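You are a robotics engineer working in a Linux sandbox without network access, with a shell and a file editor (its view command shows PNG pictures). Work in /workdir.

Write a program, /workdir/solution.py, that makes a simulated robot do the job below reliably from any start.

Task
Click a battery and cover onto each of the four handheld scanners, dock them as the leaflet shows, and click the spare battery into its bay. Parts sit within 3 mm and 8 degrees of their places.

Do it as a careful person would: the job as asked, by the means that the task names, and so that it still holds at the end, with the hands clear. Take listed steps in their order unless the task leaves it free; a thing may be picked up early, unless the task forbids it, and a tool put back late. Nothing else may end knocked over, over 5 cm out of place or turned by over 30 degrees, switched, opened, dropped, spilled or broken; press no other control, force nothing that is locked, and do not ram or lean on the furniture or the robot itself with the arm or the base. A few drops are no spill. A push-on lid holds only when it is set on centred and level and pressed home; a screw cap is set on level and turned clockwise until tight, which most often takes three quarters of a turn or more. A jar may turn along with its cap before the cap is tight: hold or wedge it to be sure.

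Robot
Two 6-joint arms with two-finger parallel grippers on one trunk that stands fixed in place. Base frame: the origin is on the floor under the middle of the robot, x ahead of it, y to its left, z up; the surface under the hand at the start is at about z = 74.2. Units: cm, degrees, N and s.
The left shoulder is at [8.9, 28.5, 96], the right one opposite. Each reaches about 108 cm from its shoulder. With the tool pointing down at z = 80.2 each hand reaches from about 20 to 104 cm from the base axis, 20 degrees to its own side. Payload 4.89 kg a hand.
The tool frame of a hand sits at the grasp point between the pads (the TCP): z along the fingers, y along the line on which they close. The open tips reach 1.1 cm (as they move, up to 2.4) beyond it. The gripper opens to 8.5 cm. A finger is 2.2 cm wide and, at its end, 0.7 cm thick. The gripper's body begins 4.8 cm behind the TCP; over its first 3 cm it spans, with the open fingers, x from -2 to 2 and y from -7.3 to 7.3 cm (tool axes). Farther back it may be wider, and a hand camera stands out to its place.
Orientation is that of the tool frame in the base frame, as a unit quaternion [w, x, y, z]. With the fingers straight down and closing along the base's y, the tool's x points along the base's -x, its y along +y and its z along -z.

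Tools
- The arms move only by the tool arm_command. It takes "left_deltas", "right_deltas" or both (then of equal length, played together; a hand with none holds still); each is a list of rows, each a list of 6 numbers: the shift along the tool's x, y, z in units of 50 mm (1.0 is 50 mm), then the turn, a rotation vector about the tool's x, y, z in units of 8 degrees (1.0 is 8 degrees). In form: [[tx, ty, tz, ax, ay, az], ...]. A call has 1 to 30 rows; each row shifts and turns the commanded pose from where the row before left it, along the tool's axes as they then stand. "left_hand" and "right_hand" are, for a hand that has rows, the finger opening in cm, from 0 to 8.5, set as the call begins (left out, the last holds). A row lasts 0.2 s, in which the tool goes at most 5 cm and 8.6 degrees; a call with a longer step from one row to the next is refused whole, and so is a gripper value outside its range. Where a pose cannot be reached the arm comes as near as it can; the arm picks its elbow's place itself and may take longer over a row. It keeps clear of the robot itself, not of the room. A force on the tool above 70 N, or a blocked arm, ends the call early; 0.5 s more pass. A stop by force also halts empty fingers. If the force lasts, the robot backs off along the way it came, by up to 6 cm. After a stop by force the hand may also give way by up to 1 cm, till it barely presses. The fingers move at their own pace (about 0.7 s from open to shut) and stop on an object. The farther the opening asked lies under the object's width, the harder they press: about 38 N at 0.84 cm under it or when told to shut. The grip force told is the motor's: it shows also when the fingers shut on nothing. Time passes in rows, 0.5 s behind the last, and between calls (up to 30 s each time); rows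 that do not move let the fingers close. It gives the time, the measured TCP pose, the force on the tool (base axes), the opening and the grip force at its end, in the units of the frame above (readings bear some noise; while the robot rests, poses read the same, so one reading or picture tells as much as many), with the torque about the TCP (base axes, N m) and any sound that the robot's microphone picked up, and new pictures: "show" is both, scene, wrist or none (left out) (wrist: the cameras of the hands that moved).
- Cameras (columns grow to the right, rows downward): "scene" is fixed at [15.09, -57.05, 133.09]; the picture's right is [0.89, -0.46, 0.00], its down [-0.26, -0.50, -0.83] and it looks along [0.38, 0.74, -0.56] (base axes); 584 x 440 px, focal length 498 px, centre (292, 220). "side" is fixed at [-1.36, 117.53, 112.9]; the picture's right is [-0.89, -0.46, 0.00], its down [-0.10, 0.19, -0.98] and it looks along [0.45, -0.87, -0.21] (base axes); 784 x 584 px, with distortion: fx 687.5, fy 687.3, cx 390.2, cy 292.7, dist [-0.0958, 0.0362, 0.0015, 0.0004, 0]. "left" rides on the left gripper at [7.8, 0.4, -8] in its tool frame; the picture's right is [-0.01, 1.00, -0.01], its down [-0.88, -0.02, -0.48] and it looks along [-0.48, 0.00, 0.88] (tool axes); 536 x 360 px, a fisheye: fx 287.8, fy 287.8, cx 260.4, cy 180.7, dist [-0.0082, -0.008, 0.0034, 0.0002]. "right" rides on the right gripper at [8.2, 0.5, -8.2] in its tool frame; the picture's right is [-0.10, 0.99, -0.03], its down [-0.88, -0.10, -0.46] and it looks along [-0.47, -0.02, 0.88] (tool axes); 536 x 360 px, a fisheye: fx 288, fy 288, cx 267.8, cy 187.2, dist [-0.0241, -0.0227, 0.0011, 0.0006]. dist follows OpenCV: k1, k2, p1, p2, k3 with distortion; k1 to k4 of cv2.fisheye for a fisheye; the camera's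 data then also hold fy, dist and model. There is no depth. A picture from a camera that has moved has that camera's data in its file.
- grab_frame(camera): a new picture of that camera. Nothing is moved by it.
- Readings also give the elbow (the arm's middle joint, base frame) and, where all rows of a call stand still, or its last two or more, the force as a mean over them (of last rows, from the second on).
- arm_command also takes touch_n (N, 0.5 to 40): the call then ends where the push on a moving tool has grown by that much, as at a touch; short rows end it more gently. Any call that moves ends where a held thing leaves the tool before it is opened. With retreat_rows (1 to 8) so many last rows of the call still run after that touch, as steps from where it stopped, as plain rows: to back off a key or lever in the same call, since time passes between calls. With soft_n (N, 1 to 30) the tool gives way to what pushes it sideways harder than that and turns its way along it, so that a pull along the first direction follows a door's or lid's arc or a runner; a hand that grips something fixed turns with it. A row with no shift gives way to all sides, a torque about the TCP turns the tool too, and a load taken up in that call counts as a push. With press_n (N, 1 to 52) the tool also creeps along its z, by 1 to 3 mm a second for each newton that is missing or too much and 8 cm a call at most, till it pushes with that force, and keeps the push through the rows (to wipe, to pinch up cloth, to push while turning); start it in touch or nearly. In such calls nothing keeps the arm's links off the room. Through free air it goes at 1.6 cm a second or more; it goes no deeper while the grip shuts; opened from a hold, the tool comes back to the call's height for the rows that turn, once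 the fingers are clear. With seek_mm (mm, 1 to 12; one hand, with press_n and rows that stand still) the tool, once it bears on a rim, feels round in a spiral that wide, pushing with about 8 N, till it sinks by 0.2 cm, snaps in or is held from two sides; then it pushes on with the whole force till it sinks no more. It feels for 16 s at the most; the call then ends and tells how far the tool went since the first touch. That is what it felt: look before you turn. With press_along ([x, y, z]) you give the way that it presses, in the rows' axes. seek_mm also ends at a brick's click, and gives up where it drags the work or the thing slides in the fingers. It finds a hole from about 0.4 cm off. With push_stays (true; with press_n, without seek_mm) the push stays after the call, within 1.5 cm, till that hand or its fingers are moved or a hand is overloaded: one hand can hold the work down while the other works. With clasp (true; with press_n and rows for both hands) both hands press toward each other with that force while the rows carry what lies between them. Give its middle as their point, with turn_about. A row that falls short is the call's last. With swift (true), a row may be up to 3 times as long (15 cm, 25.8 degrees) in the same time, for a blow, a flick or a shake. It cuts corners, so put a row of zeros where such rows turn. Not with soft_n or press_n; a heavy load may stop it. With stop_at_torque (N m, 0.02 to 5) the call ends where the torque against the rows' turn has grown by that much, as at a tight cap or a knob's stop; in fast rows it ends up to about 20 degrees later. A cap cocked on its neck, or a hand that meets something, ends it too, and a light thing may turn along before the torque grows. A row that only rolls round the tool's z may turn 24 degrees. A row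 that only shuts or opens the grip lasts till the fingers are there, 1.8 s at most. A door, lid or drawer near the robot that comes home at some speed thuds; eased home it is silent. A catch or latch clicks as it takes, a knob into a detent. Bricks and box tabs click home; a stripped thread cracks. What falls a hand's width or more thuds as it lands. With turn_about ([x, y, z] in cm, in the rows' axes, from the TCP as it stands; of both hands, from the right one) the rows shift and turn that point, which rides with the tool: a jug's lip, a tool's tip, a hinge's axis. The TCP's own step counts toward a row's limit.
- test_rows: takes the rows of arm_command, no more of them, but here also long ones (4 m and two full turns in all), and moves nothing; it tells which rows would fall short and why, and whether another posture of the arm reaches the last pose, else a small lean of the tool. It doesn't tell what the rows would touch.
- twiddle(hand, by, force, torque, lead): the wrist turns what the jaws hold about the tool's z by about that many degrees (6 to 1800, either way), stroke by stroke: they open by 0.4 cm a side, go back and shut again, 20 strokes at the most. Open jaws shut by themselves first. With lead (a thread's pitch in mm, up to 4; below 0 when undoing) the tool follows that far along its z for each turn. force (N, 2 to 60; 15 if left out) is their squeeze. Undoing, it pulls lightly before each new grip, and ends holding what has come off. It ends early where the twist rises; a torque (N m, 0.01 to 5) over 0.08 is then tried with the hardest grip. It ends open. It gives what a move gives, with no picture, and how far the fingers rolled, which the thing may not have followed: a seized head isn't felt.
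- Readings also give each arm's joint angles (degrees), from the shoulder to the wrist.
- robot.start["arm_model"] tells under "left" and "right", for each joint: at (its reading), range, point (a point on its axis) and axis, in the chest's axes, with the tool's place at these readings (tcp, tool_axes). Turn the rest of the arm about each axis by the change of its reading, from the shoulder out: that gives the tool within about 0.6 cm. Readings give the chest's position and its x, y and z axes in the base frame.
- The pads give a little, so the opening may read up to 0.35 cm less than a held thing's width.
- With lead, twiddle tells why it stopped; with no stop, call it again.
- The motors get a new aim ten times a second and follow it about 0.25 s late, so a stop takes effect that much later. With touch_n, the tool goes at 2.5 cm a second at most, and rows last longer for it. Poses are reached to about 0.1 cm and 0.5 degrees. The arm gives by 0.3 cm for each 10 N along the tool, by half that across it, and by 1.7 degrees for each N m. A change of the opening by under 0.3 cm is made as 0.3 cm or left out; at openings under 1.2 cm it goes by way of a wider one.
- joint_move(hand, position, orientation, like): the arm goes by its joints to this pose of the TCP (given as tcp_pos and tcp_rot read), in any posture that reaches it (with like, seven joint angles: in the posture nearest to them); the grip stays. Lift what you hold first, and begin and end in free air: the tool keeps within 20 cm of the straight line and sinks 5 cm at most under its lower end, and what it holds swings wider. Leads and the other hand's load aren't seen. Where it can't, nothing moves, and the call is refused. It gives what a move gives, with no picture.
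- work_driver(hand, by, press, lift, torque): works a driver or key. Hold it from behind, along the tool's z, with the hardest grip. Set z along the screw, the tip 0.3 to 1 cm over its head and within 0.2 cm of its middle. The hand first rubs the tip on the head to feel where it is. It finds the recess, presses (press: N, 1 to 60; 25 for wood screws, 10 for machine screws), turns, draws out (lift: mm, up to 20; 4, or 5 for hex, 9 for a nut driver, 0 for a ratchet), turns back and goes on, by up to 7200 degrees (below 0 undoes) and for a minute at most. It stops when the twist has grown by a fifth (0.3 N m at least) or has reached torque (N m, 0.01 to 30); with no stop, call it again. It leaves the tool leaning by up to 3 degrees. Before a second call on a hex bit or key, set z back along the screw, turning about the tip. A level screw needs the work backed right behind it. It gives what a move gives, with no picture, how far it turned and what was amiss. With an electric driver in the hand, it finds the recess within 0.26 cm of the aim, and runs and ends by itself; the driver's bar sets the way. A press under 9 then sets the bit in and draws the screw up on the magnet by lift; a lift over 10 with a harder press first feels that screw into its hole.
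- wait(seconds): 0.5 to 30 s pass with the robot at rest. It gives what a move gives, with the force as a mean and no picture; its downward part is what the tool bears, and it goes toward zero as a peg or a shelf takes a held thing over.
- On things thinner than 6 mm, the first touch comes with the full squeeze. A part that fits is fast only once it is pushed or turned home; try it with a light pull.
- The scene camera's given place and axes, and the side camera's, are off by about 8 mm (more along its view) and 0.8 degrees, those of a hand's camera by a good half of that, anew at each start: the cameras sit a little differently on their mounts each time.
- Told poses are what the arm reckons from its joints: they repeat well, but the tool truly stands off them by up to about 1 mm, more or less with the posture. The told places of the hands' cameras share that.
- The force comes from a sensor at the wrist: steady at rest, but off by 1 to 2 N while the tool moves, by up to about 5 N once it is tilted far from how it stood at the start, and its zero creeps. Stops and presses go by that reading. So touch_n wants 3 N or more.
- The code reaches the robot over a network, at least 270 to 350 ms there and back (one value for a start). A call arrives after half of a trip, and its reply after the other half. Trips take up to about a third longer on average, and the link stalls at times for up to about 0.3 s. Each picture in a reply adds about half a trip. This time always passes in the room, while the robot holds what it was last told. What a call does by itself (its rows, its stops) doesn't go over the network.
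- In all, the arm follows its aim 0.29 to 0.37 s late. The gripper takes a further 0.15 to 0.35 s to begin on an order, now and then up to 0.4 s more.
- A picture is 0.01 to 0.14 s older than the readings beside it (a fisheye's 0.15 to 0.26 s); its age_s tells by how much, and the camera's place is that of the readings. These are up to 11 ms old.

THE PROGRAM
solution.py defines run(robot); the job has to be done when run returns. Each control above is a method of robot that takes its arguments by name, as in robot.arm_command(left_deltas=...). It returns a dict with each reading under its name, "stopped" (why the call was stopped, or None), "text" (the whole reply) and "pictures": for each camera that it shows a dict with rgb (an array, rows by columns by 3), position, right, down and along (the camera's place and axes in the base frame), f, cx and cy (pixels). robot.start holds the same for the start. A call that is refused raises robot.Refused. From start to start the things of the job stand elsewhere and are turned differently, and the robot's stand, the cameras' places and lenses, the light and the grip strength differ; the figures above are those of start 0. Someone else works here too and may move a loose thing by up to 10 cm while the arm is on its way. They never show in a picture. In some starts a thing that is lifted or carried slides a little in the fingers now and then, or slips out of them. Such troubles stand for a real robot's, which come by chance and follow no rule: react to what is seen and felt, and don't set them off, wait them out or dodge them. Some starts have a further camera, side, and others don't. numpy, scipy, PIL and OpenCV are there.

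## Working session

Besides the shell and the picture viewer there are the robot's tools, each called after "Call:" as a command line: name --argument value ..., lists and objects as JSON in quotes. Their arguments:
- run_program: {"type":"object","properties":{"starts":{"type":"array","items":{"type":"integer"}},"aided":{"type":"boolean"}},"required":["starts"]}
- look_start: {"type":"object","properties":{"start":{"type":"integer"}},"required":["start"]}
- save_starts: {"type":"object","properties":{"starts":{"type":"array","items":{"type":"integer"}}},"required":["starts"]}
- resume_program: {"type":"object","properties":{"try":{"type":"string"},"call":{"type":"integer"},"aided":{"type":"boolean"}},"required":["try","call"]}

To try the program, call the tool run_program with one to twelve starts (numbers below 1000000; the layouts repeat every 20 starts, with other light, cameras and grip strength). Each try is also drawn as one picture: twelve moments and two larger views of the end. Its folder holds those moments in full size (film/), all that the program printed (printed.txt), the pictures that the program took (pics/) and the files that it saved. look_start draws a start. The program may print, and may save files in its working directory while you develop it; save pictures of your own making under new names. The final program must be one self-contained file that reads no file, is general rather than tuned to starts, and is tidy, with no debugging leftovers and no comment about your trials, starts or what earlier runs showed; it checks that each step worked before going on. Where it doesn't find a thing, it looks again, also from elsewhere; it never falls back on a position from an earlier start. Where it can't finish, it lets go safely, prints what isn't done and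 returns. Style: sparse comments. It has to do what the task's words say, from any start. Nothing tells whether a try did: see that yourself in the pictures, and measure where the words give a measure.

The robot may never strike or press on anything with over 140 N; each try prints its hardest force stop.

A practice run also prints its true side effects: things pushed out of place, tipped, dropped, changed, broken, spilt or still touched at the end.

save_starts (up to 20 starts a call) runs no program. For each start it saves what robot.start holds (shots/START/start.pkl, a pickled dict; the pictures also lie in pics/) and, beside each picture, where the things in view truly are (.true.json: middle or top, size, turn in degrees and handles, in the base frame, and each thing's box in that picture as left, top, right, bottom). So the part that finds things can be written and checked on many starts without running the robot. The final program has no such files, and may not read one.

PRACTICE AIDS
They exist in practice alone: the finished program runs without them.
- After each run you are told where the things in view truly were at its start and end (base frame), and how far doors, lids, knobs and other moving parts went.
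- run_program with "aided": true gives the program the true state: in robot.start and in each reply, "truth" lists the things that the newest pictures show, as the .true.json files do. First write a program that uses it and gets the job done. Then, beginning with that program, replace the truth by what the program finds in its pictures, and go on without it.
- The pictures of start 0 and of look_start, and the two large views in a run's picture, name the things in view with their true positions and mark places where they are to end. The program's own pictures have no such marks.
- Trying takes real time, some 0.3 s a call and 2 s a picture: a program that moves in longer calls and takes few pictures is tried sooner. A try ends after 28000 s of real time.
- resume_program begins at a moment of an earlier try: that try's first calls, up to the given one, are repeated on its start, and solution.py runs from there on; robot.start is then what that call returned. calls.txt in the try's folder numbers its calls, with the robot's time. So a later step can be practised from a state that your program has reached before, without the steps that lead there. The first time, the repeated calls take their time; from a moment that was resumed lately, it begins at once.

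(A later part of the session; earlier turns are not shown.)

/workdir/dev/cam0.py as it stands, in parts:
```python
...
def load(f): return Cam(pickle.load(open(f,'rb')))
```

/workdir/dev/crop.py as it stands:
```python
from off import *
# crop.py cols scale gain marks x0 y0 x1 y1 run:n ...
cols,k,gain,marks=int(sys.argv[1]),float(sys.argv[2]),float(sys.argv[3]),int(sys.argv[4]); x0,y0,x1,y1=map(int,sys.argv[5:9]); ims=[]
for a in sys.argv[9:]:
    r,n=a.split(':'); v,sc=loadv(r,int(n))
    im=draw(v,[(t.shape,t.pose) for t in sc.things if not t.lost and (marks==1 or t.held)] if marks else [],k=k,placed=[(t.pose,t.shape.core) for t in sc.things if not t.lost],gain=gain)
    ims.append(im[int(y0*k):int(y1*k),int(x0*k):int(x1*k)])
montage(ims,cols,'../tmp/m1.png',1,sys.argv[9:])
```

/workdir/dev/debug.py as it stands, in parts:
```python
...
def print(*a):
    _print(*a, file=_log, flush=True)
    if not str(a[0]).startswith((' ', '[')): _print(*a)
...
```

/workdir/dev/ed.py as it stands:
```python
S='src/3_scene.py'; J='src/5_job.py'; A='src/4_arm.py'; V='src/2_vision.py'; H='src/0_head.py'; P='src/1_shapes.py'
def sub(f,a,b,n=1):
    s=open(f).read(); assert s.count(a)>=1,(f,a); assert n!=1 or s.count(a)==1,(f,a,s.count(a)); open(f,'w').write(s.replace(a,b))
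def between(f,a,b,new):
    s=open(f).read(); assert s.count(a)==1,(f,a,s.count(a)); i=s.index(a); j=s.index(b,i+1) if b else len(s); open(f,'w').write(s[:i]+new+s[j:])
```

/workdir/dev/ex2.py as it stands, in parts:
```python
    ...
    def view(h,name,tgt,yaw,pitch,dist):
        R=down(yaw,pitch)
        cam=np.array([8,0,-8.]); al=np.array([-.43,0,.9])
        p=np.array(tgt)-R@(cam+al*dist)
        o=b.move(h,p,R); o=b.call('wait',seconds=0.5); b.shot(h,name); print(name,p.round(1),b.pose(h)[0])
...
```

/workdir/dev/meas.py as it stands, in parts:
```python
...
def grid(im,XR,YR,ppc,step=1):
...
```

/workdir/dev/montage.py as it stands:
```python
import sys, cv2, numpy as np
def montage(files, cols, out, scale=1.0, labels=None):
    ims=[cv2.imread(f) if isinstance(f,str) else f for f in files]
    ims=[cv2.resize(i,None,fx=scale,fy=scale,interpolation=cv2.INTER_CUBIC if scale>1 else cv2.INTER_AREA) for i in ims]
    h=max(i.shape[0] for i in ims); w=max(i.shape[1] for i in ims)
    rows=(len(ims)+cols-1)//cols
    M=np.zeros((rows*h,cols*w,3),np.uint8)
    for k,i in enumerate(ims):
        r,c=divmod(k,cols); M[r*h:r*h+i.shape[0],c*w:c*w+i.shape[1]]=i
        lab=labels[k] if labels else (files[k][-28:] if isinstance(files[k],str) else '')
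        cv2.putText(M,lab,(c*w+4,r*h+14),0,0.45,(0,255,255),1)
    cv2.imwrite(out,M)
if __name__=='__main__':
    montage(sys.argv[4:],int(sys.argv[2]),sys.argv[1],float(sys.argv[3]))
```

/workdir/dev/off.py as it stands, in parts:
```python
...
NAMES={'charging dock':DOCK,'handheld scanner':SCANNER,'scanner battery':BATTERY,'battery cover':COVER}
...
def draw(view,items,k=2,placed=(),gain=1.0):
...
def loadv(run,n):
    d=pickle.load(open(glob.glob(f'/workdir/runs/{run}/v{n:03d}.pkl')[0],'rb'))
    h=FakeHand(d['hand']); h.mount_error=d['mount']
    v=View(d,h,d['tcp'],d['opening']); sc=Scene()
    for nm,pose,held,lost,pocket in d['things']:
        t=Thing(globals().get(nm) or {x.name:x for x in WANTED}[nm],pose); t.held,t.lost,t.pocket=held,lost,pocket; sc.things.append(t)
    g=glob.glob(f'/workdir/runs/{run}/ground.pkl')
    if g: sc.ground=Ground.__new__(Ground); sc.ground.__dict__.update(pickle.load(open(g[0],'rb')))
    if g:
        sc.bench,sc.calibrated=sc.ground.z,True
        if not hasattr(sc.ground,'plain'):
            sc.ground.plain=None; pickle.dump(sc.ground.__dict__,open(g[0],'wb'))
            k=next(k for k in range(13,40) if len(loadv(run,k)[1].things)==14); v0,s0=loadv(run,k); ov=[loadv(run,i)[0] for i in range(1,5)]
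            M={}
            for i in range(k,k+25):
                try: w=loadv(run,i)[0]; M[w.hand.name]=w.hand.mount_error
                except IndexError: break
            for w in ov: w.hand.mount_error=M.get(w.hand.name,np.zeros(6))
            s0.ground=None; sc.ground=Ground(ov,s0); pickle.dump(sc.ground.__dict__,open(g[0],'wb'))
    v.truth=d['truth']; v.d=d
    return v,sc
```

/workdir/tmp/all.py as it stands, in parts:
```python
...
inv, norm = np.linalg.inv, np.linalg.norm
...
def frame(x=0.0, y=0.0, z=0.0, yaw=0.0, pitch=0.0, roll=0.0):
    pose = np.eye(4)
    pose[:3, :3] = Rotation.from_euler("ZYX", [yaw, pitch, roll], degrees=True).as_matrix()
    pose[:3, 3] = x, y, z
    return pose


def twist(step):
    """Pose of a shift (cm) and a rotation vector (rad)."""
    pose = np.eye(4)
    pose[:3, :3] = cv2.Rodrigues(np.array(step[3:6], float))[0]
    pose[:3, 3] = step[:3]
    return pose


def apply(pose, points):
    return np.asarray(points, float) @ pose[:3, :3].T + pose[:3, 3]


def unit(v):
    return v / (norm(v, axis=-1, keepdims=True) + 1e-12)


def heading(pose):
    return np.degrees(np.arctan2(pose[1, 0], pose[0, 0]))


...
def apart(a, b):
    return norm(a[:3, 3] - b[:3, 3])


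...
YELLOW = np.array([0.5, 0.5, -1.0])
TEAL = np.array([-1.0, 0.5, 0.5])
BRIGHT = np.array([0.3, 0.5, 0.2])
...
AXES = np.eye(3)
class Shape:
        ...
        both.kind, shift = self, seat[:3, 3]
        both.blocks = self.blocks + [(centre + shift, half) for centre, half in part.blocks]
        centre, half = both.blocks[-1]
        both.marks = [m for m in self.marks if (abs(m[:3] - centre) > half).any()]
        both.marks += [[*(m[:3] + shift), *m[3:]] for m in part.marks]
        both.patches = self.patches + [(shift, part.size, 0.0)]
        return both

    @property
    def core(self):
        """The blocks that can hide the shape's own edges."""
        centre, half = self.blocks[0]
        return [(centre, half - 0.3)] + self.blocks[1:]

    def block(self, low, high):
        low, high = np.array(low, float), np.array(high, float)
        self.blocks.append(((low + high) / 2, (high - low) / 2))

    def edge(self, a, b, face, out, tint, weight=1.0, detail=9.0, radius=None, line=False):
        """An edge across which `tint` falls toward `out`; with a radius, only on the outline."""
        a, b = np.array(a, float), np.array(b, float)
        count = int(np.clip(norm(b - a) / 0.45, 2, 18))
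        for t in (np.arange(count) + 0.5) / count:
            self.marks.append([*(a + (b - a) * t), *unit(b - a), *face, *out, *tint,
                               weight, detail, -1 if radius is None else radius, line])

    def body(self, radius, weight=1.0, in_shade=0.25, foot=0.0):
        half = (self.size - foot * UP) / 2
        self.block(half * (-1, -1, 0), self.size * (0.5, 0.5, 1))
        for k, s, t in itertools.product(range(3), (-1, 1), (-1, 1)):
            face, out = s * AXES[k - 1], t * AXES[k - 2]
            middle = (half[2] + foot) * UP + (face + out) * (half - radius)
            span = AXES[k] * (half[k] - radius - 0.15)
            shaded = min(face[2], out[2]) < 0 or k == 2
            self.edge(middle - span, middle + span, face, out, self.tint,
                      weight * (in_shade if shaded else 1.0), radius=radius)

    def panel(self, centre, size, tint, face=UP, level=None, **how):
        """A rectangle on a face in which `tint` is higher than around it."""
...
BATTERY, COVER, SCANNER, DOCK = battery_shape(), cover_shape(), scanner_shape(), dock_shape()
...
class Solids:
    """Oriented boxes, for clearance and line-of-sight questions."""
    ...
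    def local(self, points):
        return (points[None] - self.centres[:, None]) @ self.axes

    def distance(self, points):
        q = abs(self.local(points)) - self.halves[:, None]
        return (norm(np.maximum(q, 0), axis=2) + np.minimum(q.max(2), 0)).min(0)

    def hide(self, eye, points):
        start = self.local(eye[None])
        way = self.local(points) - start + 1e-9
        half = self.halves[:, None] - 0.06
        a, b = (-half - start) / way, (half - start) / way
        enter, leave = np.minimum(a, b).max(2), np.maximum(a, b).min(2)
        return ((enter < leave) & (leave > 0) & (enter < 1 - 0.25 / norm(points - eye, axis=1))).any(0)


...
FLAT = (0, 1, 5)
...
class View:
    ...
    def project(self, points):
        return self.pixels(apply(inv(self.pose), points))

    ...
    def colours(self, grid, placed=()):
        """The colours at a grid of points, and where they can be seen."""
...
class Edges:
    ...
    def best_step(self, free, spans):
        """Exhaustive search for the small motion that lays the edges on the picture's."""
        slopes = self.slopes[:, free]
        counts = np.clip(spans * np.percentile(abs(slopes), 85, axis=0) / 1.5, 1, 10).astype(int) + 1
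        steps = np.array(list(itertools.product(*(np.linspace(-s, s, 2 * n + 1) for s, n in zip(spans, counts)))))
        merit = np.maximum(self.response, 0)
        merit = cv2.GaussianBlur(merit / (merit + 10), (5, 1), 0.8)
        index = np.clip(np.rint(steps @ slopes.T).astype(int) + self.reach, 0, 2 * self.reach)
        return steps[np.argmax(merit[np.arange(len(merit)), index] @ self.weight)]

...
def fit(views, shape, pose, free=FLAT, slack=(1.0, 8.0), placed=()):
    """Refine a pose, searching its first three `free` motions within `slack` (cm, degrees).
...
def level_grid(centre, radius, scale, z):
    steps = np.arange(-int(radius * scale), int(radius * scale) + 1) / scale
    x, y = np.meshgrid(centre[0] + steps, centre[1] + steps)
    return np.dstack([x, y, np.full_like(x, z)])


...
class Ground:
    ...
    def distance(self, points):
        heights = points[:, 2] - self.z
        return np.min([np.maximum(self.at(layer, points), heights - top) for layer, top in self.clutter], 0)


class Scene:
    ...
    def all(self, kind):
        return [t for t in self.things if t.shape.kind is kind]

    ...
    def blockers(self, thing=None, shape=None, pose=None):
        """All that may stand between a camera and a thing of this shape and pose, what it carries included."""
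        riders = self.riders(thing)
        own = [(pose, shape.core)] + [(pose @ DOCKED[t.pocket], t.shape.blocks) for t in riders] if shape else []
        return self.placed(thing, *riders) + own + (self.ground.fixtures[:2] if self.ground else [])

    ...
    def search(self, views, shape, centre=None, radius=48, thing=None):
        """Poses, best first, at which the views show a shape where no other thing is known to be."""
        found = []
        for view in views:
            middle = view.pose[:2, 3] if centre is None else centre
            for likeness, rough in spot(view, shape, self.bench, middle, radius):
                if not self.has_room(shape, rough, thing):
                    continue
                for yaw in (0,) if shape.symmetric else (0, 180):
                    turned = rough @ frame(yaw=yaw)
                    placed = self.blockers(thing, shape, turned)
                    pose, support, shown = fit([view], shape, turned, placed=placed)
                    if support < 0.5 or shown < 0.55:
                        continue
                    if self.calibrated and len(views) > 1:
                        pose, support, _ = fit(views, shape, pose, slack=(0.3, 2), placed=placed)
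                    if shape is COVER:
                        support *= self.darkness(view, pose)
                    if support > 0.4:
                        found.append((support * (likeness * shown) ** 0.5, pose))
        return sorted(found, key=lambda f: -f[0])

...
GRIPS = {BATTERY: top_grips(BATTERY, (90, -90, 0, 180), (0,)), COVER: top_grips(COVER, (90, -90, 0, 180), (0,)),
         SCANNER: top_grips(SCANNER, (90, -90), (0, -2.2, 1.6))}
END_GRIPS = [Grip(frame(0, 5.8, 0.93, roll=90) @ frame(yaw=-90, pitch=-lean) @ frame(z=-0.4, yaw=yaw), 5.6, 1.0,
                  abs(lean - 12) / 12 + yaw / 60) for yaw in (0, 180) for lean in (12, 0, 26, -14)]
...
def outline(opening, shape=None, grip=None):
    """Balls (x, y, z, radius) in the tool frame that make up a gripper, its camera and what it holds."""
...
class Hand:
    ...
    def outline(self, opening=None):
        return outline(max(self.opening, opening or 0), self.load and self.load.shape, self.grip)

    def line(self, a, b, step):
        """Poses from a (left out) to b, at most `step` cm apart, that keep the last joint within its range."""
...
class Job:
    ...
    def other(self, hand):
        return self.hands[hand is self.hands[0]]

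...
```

View /workdir/tmp/m1.png

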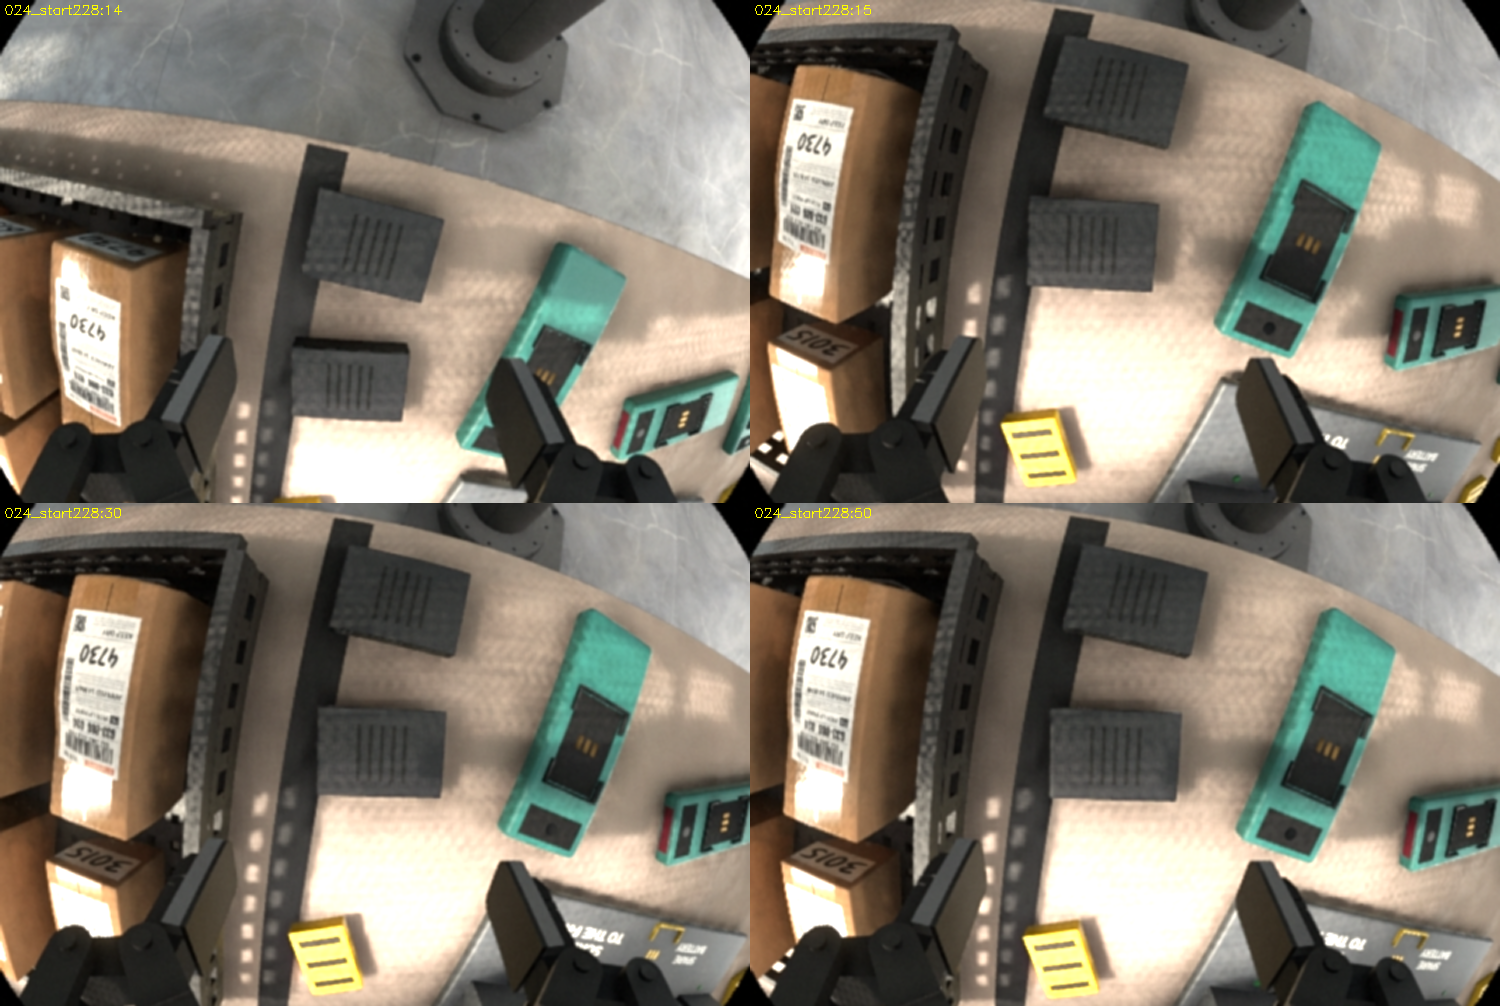

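```bash
cd /workdir/dev; export OMP_NUM_THREADS=1; sed -i 's/if len(loadv(run,k)\[1\].things)==14)/if any(t.held for t in loadv(run,k)[1].things))-1/' off.py; python3 - <<'E'
import pickle,glob
for f in glob.glob('../runs/0[12]*/ground.pkl'):
    g=pickle.load(open(f,'rb'))
    if 'plain' in g and g['plain'] is None: del g['plain']; pickle.dump(g,open(f,'wb')); print(f)
E
python3 crop.py 3 1.3 1.7 0 100 20 440 300 020_start216:55 020_start216:56 020_start217:56 015_start201:24 014_start5:36 020_start219:70
```

```text
../runs/020_start219/ground.pklTraceback (most recent call last):
  File "/workdir/dev/crop.py", line 5, in <module>
    r,n=a.split(':'); v,sc=loadv(r,int(n))
                           ~~~~~^^^^^^^^^^
  File "/workdir/dev/off.py", line 46, in loadv
    k=next(k for k in range(13,40) if any(t.held for t in loadv(run,k)[1].things))-1; v0,s0=loadv(run,k); ov=[loadv(run,i)[0] for i in range(1,5)]
      ~~~~^^^^^^^^^^^^^^^^^^^^^^^^^^^^^^^^^^^^^^^^^^^^^^^^^^^^^^^^^^^^^^^^^^^^^^^^
StopIteration
```

```bash
cd /workdir/dev; export OMP_NUM_THREADS=1; sed -i 's/range(13,40) if any/range(13,70) if any/' off.py; python3 - <<'E'
import pickle,glob
for f in glob.glob('../runs/0[12]*/ground.pkl'):
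    g=pickle.load(open(f,'rb'))
    if 'plain' in g and g['plain'] is None: del g['plain']; pickle.dump(g,open(f,'wb')); print(f)
E
python3 crop.py 3 1.3 1.7 0 100 20 440 300 020_start216:55 020_start216:56 020_start217:56 015_start201:24 014_start5:36 020_start219:70
```

```text
../runs/020_start219/ground.pkl
```

View /workdir/tmp/m1.png

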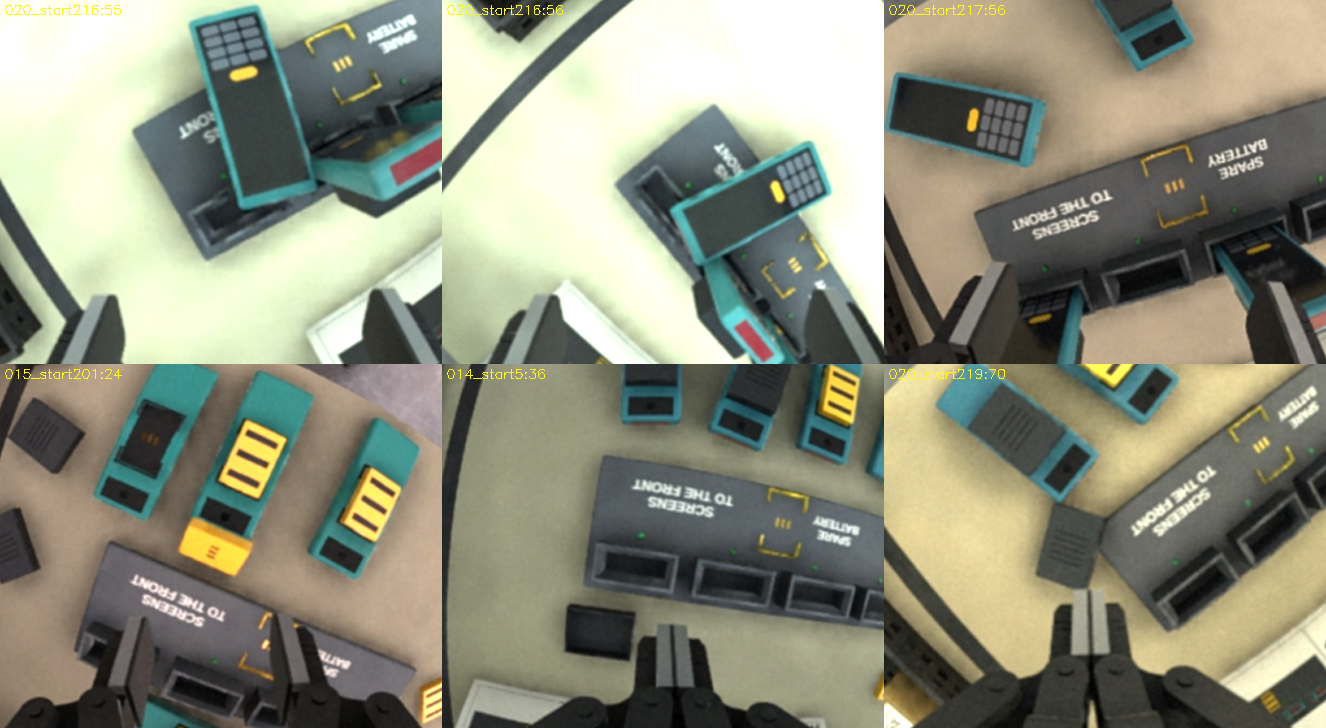

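```bash
cd /workdir/dev; cp -r src ../tmp/src_ctx5; python3 - <<'E'
from ed import *
between(P,"    def hide(self, eye, points):",None,'''    def entries(self, eye, points):
        """For each box, the share of the way from the eye to each point that lies before it."""
        start = self.local(eye[None])
        way = self.local(points) - start + 1e-9
        half = self.halves[:, None] - 0.06
        a, b = (-half - start) / way, (half - start) / way
        enter, leave = np.minimum(a, b).max(2), np.maximum(a, b).min(2)
        return np.where((enter < leave) & (leave > 0), np.minimum(enter, 1), 1)

    def hide(self, eye, points):
        return self.entries(eye, points).min(0) < 1 - 0.25 / norm(points - eye, axis=1)
''')
sub(P,'''    def block(self, low, high):''','''    @property
    def inlays(self):
        """Thin blocks for the patches of another colour on its top."""
        return [(np.r_[centre[:2], self.size[2]], np.r_[size[:2], 0.3] / 2 + 0.15) for centre, size, _ in self.patches]

    @property
    def middle(self):
        return frame(z=self.size[2] / 2)

    def skin(self, step):
        """Points on the blocks' faces, and their normals scaled by the area that each stands for."""
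        samples = []
        for (centre, half), k, side in itertools.product(self.blocks, range(3), (-1, 1)):
            counts = np.where(AXES[k], 1, np.ceil(2 * half / step)).astype(int)
            area = 4 * half[k - 1] * half[k - 2] / counts.prod()
            for index in np.ndindex(*counts):
                place = np.where(AXES[k], side, (2 * np.array(index) + 1) / counts - 1)
                samples.append((centre + half * place, side * area * AXES[k]))
        points, normals = (np.array(column) for column in zip(*samples))
        outer = Solids([(np.eye(4), self.blocks)]).distance(points + 0.05 * unit(normals)) > 0
        return points[outer], normals[outer]

    def block(self, low, high):''')
sub(H,'''def heading(pose):''','''def ramp(value, none, full):
    return np.clip((value - none) / (full - none), 0, 1)


def heading(pose):''')
sub(V,"axis=0) / 1.5, 1, 10)","axis=0) / 1.5, 1, 14)")
sub(S,"fit([view], shape, turned, placed=placed)","fit([view], shape, turned, FLAT, (1.7 if shape is COVER else 1, 8), placed)")
open('src/3b_trace.py','w').write('''

# ---------------------------------------------------------------- finding what has fallen

class Traces:
    """Where a view shows the colours of a lost thing that nothing known accounts for, mapped on the bench."""

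    def __init__(self, view, scene, thing, centre, radius, scale):
        self.eye, self.scale = view.pose[:3, 3], scale
        self.grid = grid = level_grid(centre, radius, scale, scene.bench)
        colour, seen = view.colours(grid)
        inlays = [(t.pose, t.shape.inlays) for t in scene.all(SCANNER) if not t.lost]
        entries = Solids(scene.blockers(thing) + inlays).entries(self.eye, grid.reshape(-1, 3))
        share, block = entries.min(0).reshape(seen.shape), entries.argmin(0).reshape(seen.shape)
        self.heights = self.eye[2] + share * (scene.bench - self.eye[2])
        plain = scene.ground.at(scene.ground.plain, grid)
        surface = np.where(share < 1, block + 2, plain)
        bench = seen & (surface == 1)
        like, unlike = self.sort(colour, np.median(colour[bench], 0) if bench.any() else 255 * np.ones(3), thing.shape)
        usual = np.zeros_like(like)
        for k in np.unique(surface[seen]):
            usual[surface == k] = np.median(like[seen & (surface == k)])
        fresh = np.maximum(like - cv2.dilate(usual, np.ones((3, 3))), 0) * np.where(plain | (share < 1), 1, 0.1)
        self.evidence = (fresh * (self.heights < scene.bench + 6) - 1.5 * unlike) * seen

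    def sort(self, colour, bench_colour, shape):
        """How surely each colour is the shape's, and how surely it is not."""
        def purity(c, tint):
            return c @ tint / (c.mean(-1) + 12)

        def closed(layer, width):
            return cv2.morphologyEx(layer.astype(np.float32), cv2.MORPH_CLOSE, np.ones((int(width * self.scale) | 1,) * 2))

        yellow, teal = (ramp(purity(colour, tint) - max(purity(bench_colour, tint), 0), 0.12, 0.3) for tint in (YELLOW, TEAL))
        light = np.maximum(closed(colour @ BRIGHT, 9), 0.7 * bench_colour @ BRIGHT)
        shade = colour @ BRIGHT / light + np.maximum(yellow, teal)
        if shape.kind is BATTERY:
            return closed(yellow, 1), 1 - closed(yellow, 1)
        dark, pale = ramp(shade, 0.8, 0.4), ramp(shade, 0.6, 0.8)
        if shape.kind is COVER:
            return dark, pale
        return np.maximum(closed(teal, 6), 0.3 * dark), 1 - closed(np.maximum(closed(teal, 6), 1 - pale), 1.5)

    def at(self, points):
        """The evidence for points in space; none where they would be hidden."""
        way = points - self.eye
        hits = self.eye[:2] + way[..., :2] * ((self.grid[0, 0, 2] - self.eye[2]) / way[..., 2:])
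        x, y = np.moveaxis(np.rint((hits - self.grid[0, 0, :2]) * self.scale).astype(int), -1, 0).clip(0, len(self.grid) - 1)
        return self.evidence[y, x] * (points[..., 2] > self.heights[y, x] - 0.7)

    def peaks(self, shape):
        """The strengths and places of the blots of evidence."""
        blots = cv2.GaussianBlur(np.maximum(self.evidence, 0), (0, 0), 0.4 * shape.size[0] * self.scale)
        tops = (blots > 0.15) & (blots == cv2.dilate(blots, np.ones((7, 7))))
        return [(strength, point + 1.5 * unit(self.eye - point)) for strength, point in zip(blots[tops], self.grid[tops])]


def tumble(views, scene, thing, point):
    """Rough poses, any way up, in which a thing would rest near a point and account for the traces."""
    shape, count, random = thing.shape, 240, np.random.default_rng(0)
    traces = [Traces(view, scene, thing, point, 8 + shape.size[1] * 0.7, 3) for view in views]
    points, normals = shape.skin(shape.size[1] / 20 + 0.6)
    points = apply(inv(shape.middle), points)
    others = Solids([(t.pose, t.shape.blocks) for t in scene.things if t is scene.dock
                     or not t.lost and norm(t.pose[:3, 3] - point) < 12 + shape.size[1] / 2])

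    def merit(turns, places):
        axes = turns.as_matrix().transpose(0, 2, 1)
        world, facing = points @ axes + places[:, None], normals @ axes
        shown = sum((np.maximum((facing * unit(t.eye - world)).sum(2), 0) * t.at(world)).sum(1) for t in traces)
        gap = np.minimum(others.distance(world.reshape(-1, 3)).reshape(count, -1), world[..., 2] - scene.bench).min(1)
        return (shown / len(traces) / shape.size[:2].prod() - 0.3 * np.maximum(abs(gap - 0.1) - 0.2, 0)
                - 0.01 * (places[:, 2] - scene.bench))

    angles = random.uniform(-180, 180, (count, 3))
    angles[::2, 1:] = 180 * np.rint(angles[::2, 1:] / 180)
    turns = Rotation.from_euler("ZYX", angles, degrees=True)
    places = np.r_[point[:2], scene.bench + 2] + random.normal(0, (2, 2, 1), (count, 3))
    merits = merit(turns, places)
    for spread in np.geomspace(1, 0.08, 70):
        stride = spread * random.normal(size=(count, 6)) * (random.random((count, 6)) < 0.5)
        new_turns = Rotation.from_rotvec(stride[:, 3:] * 0.5) * turns
        new_places = places + stride[:, :3] * (1.6, 1.6, 1)
        new_merits = merit(new_turns, new_places)
        better = new_merits > merits
        turns = Rotation.from_quat(np.where(better[:, None], new_turns.as_quat(), turns.as_quat()))
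        places[better], merits[better] = new_places[better], new_merits[better]
    kept = []
    for k in np.argsort(-merits)[:60]:
        pose = twist(np.r_[places[k], turns[k].as_rotvec()])
        if all(apart(pose, other) > 1 or abs(np.diag(pose.T[:3, :3] @ other[:3, :3])).min() < 0.95 for _, other in kept):
            kept.append((merits[k], pose))
    return [(m, pose @ inv(shape.middle)) for m, pose in kept[:6]]
''')
E
cat > t26.py <<'E'
from off import *
# evidence + tumble on saved cases:  run:n1,n2,..
def box(im,v,shape,pose,k,c):
    for ce,h in shape.blocks:
        P=np.array(list(itertools.product((-1,1),repeat=3))); uv=(v.project(apply(pose,ce+h*P))+.5)*k-.5
        for i in range(8):
            for j in range(i):
                if (P[i]!=P[j]).sum()==1: cv2.line(im,tuple((uv[i]*16).astype(int)),tuple((uv[j]*16).astype(int)),c,1,cv2.LINE_AA,4)
def ev(t):
    e=t.evidence; im=np.dstack([np.clip(-e*80,0,255),np.clip(e*255,0,255),np.clip(e*255,0,255)]).astype(np.uint8)
    return cv2.resize(im.transpose(1,0,2)[::-1,::-1],(240,240),interpolation=cv2.INTER_NEAREST)
def around(v,im,p,k,r=120):
    u=((v.project(p)+.5)*k).astype(int)+r; im=cv2.copyMakeBorder(im,r,r,r,r,0); u=np.clip(u,r,np.array(im.shape[1::-1])-r); return im[u[1]-r:u[1]+r,u[0]-r:u[0]+r]
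def desc(sh,p): return f"{apply(p,sh.middle[:3,3])} yaw {heading(p):.0f} tilt {np.degrees(np.arccos(np.clip(p[2,2],-1,1))):.0f}"
if __name__=='__main__':
  ims=[]
  for a in sys.argv[1:]:
    r,ns=a.split(':'); L=[loadv(r,int(n)) for n in ns.split(',')]; V=[v for v,s in L]; sc=L[0][1]; th=next(t for t in sc.things if t.lost)
    t=Traces(V[0],sc,th,th.pose[:3,3],24,2); pk=sorted(t.peaks(th.shape),key=lambda p:-p[0]); print(a,[(round(float(s),2),*p[:2].round().tolist()) for s,p in pk[:4]])
    u=min((u for u in V[0].truth if NAMES.get(u['name']) is th.shape.kind),key=lambda u:norm(u['centre'][:2]-pk[0][1][:2])); print('  truth',u['centre'],u['yaw'],u['tilt'])
    t0=time.time(); C=tumble(V,sc,th,pk[0][1]); print(f'  {time.time()-t0:.1f}s')
    for m,p in C[:3]: print('    ',round(m,2),desc(th.shape,p))
    ims.append(ev(t)); ims.append(ev(Traces(V[-1],sc,th,pk[0][1],8+th.shape.size[1]*.7,3)))
    for v in (V*3)[:3]:
        k=2.6 if th.shape.kind is not SCANNER else 1.3; im=draw(v,[],k,gain=1.5); box(im,v,th.shape,C[0][1],k,(0,0,255)); ims.append(around(v,im,C[0][1][:3,3],k))
  montage(ims,5,'../tmp/m1.png',1,['']*len(ims))
E
OMP_NUM_THREADS=1 python3 t26.py 020_start216:55,56,57 020_start217:56,57,58 015_start201:24,25,26 014_start5:36 020_start219:70
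```

```text
020_start216:55,56,57 [(0.77, 61.0, 7.0)]
  truth [65.6, 6.4, 77.9] 86.0 171
  3.6s
     0.73 [65.2   6.34 77.11] yaw 78 tilt 18
     0.7 [64.83  6.62 77.87] yaw -84 tilt 32
     0.7 [64.35  7.08 77.22] yaw -96 tilt 24
020_start217:56,57,58 [(0.83, 64.0, -9.0), (0.58, 95.0, 27.0), (0.44, 62.0, 8.0)]
  truth [63.8, -9.5, 76.2] -29.0 180
  3.6s
     0.85 [63.33 -9.98 75.45] yaw -28 tilt 15
     0.83 [63.44 -9.67 76.38] yaw 152 tilt 176
     0.76 [ 63.36 -10.39  74.25] yaw -27 tilt 0
015_start201:24,25,26 [(0.76, 66.0, -14.0)]
  truth [65.8, -14.1, 75.7] 167.0 144
  1.7s
     0.99 [ 66.   -14.05  75.29] yaw 168 tilt 153
     0.98 [ 66.14 -14.07  74.74] yaw 166 tilt 4
     0.95 [ 65.81 -14.19  76.05] yaw -13 tilt 165
014_start5:36 [(0.8, 81.0, -43.0), (0.56, 93.0, -59.0), (0.32, 58.0, -13.0)]
  truth [81.6, -44.8, 80.4] -179.0 0
  1.2s
     0.99 [ 80.9  -42.9   74.35] yaw -11 tilt 177
     0.96 [ 80.52 -42.39  75.08] yaw 175 tilt 19
     0.93 [ 80.18 -42.25  75.65] yaw 169 tilt 45
020_start219:70 [(0.71, 64.0, 2.0), (0.58, 86.0, 28.0)]
  truth [64.4, 2.6, 75.5] 52.0 18
  1.5s
     0.88 [64.22  2.79 76.08] yaw 54 tilt 22
     0.86 [64.26  2.64 75.86] yaw 47 tilt 163
     0.84 [63.97  2.69 76.47] yaw -123 tilt 7
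```

View /workdir/tmp/m1.png

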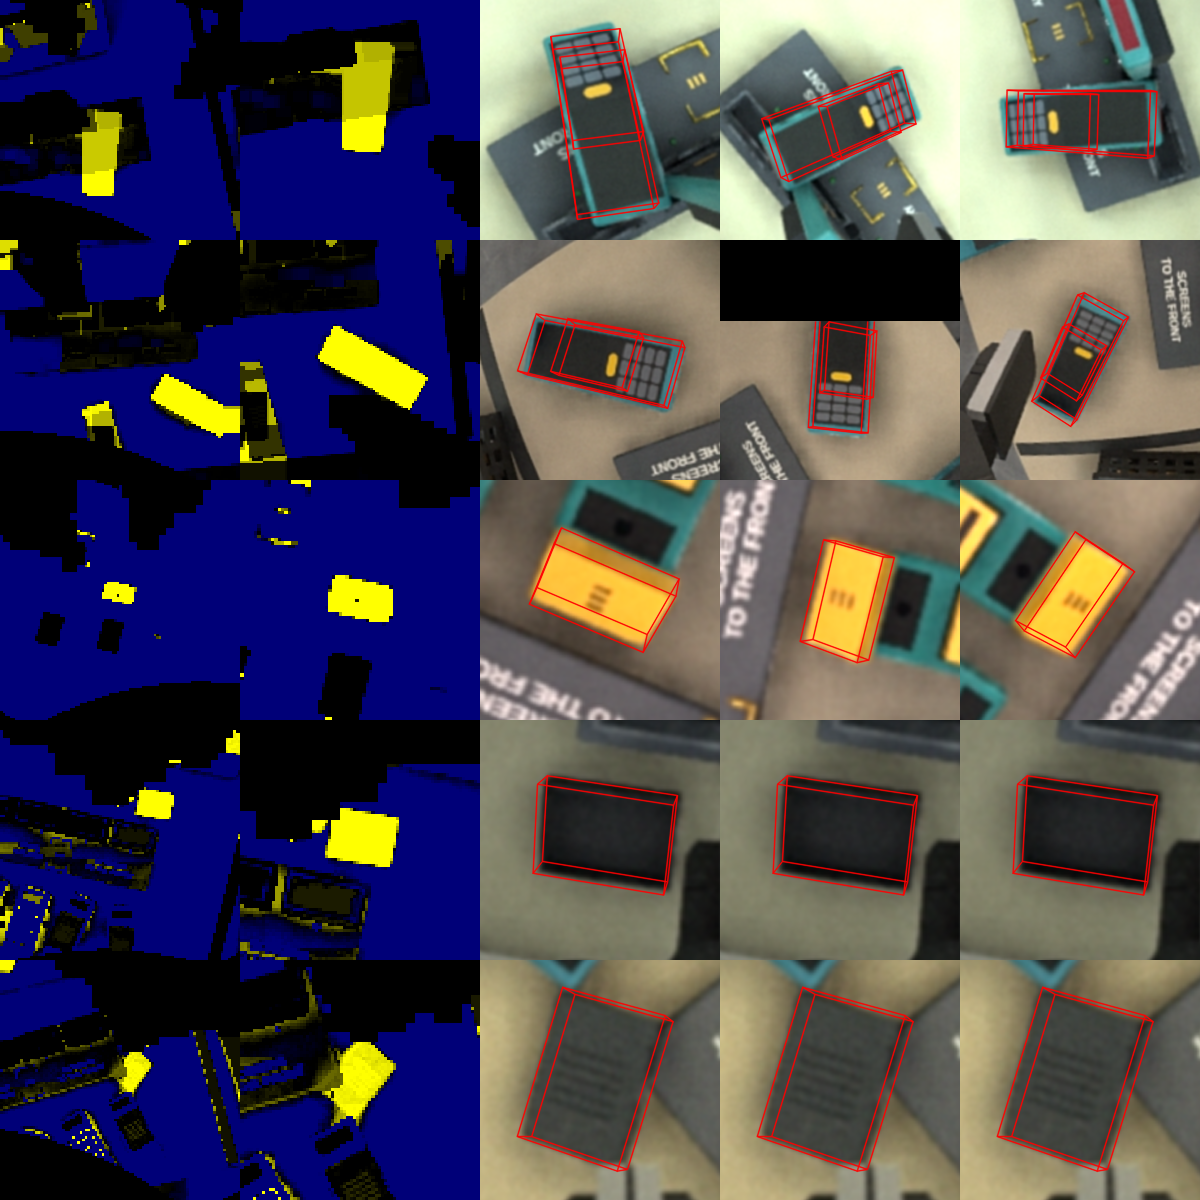

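```bash
cd /workdir/dev; cat > t27.py <<'E'
from off import *
def rb(g,o):
    L=outline(8); a,b=(apply(x.tool,L[:,:3]) for x in (g,o)); return (cdist(a,b)-L[:,3:]-L[:,3]).min()
for e in END_GRIPS: print('end z',e.tool[:3,2],'x',e.tool[:3,0],round(e.cost,1))
for g in GRIPS[SCANNER]:
    if g.play>1: print(apply(g.tool,(0,0,2))[1].round(1),'z',g.tool[1,2].round(2),'camy',g.tool[1,0].round(),np.array([rb(g,e) for e in END_GRIPS]).round(1))
E
OMP_NUM_THREADS=1 python3 t27.py; grep -n "\.lean" src/*.py
```

```text
end z [-0.   -0.98  0.21] x [ 0.   -0.21 -0.98] 0.0
end z [ 0. -1.  0.] x [ 0. -0. -1.] 1.0
end z [-0.   -0.9   0.44] x [ 0.   -0.44 -0.9 ] 1.2
end z [ 0.   -0.97 -0.24] x [ 0.    0.24 -0.97] 2.2
end z [-0.   -0.98  0.21] x [-0.    0.21  0.98] 3.0
end z [ 0. -1.  0.] x [-0.  0.  1.] 4.0
end z [-0.   -0.9   0.44] x [0.   0.44 0.9 ] 4.2
end z [ 0.   -0.97 -0.24] x [-0.   -0.24  0.97] 5.2
0.0 z 0.0 camy -1.0 [3.7 3.8 3.5 3.6 3.7 3.8 3.5 3.6]
-0.0 z -0.0 camy 1.0 [ 3.7  3.8  3.5  2.6  3.1  1.   3.5 -1.5]
1.6 z 0.0 camy -1.0 [2.2 2.2 1.9 2.  2.2 2.2 1.9 2. ]
1.6 z -0.0 camy 1.0 [ 2.2  2.2  1.9  1.3  1.7 -0.5  1.9 -3.1]
-2.2 z 0.0 camy -1.0 [5.9 6.  5.7 5.8 5.9 6.  5.7 5.8]
-2.2 z -0.0 camy 1.0 [5.9 6.  5.7 4.5 5.2 3.1 5.7 0.7]
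-0.0 z -0.21 camy -1.0 [3.6 3.4 3.4 3.2 3.6 3.4 3.4 1.6]
0.0 z 0.21 camy -1.0 [4.  4.  3.8 3.7 4.  4.  3.8 3.7]
0.0 z 0.21 camy 1.0 [4.  4.  3.8 3.7 4.  3.8 3.8 1. ]
-0.0 z -0.21 camy 1.0 [ 3.6  2.3  3.4  0.1  0.6 -1.2  2.9 -2.7]
1.6 z -0.21 camy -1.0 [2.  1.8 1.8 1.7 2.  1.8 1.8 0.1]
1.6 z 0.21 camy -1.0 [2.4 2.4 2.3 2.2 2.4 2.4 2.3 2.2]
1.6 z 0.21 camy 1.0 [ 2.4  2.4  2.3  2.2  2.4  2.3  2.3 -0.5]
1.6 z -0.21 camy 1.0 [ 2.   1.1  1.8 -1.3 -0.9 -2.8  1.6 -3.5]
-2.2 z -0.21 camy -1.0 [5.8 5.5 5.5 5.4 5.8 5.5 5.5 3.7]
-2.2 z 0.21 camy -1.0 [6.1 6.2 5.9 5.9 6.1 6.2 5.9 5.9]
-2.2 z 0.21 camy 1.0 [6.1 6.2 5.9 5.9 6.1 5.9 5.9 3.2]
-2.2 z -0.21 camy 1.0 [ 5.6  4.2  5.5  2.1  2.8  1.   4.8 -0.8]
-0.0 z -0.47 camy -1.0 [ 2.8  2.7  3.1  2.3  2.8  0.7  3.1 -1.7]
0.0 z 0.47 camy -1.0 [4.4 4.3 4.2 4.  4.4 4.3 4.2 4. ]
0.0 z 0.47 camy 1.0 [4.4 4.3 4.2 4.  4.4 4.3 4.2 4. ]
-0.0 z -0.47 camy 1.0 [ 0.9 -0.6  2.9 -1.7 -1.5 -1.7 -0.1 -2.6]
1.6 z -0.47 camy -1.0 [ 1.4  1.3  1.6  0.9  1.4 -0.7  1.6 -2.6]
1.6 z 0.47 camy -1.0 [2.8 2.7 2.8 2.4 2.8 2.7 2.8 2.4]
1.6 z 0.47 camy 1.0 [2.8 2.7 2.8 2.4 2.8 2.7 2.8 2.4]
1.6 z -0.47 camy 1.0 [-0.3 -2.   1.6 -3.1 -3.  -2.5 -1.6 -3.6]
-2.2 z -0.47 camy -1.0 [ 4.8  4.6  5.   4.2  4.8  2.6  5.  -0.3]
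-2.2 z 0.47 camy -1.0 [6.5 6.5 6.3 6.2 6.5 6.5 6.3 6.2]
-2.2 z 0.47 camy 1.0 [6.5 6.5 6.3 6.2 6.5 6.5 6.3 6.2]
-2.2 z -0.47 camy 1.0 [ 2.3  1.1  3.7 -0.5  0.7 -0.1  2.  -0.5]
src/4_arm.py:16:        self.lean = np.degrees(np.arccos(min(abs(tool[2, 2]), 1.0)))
src/5_job.py:460:        print('  docked', scanner.pocket, hand.name, round(prod.lean), (inv(seat) @ pose)[:3, 3], turn_between(seat, pose), support)
```

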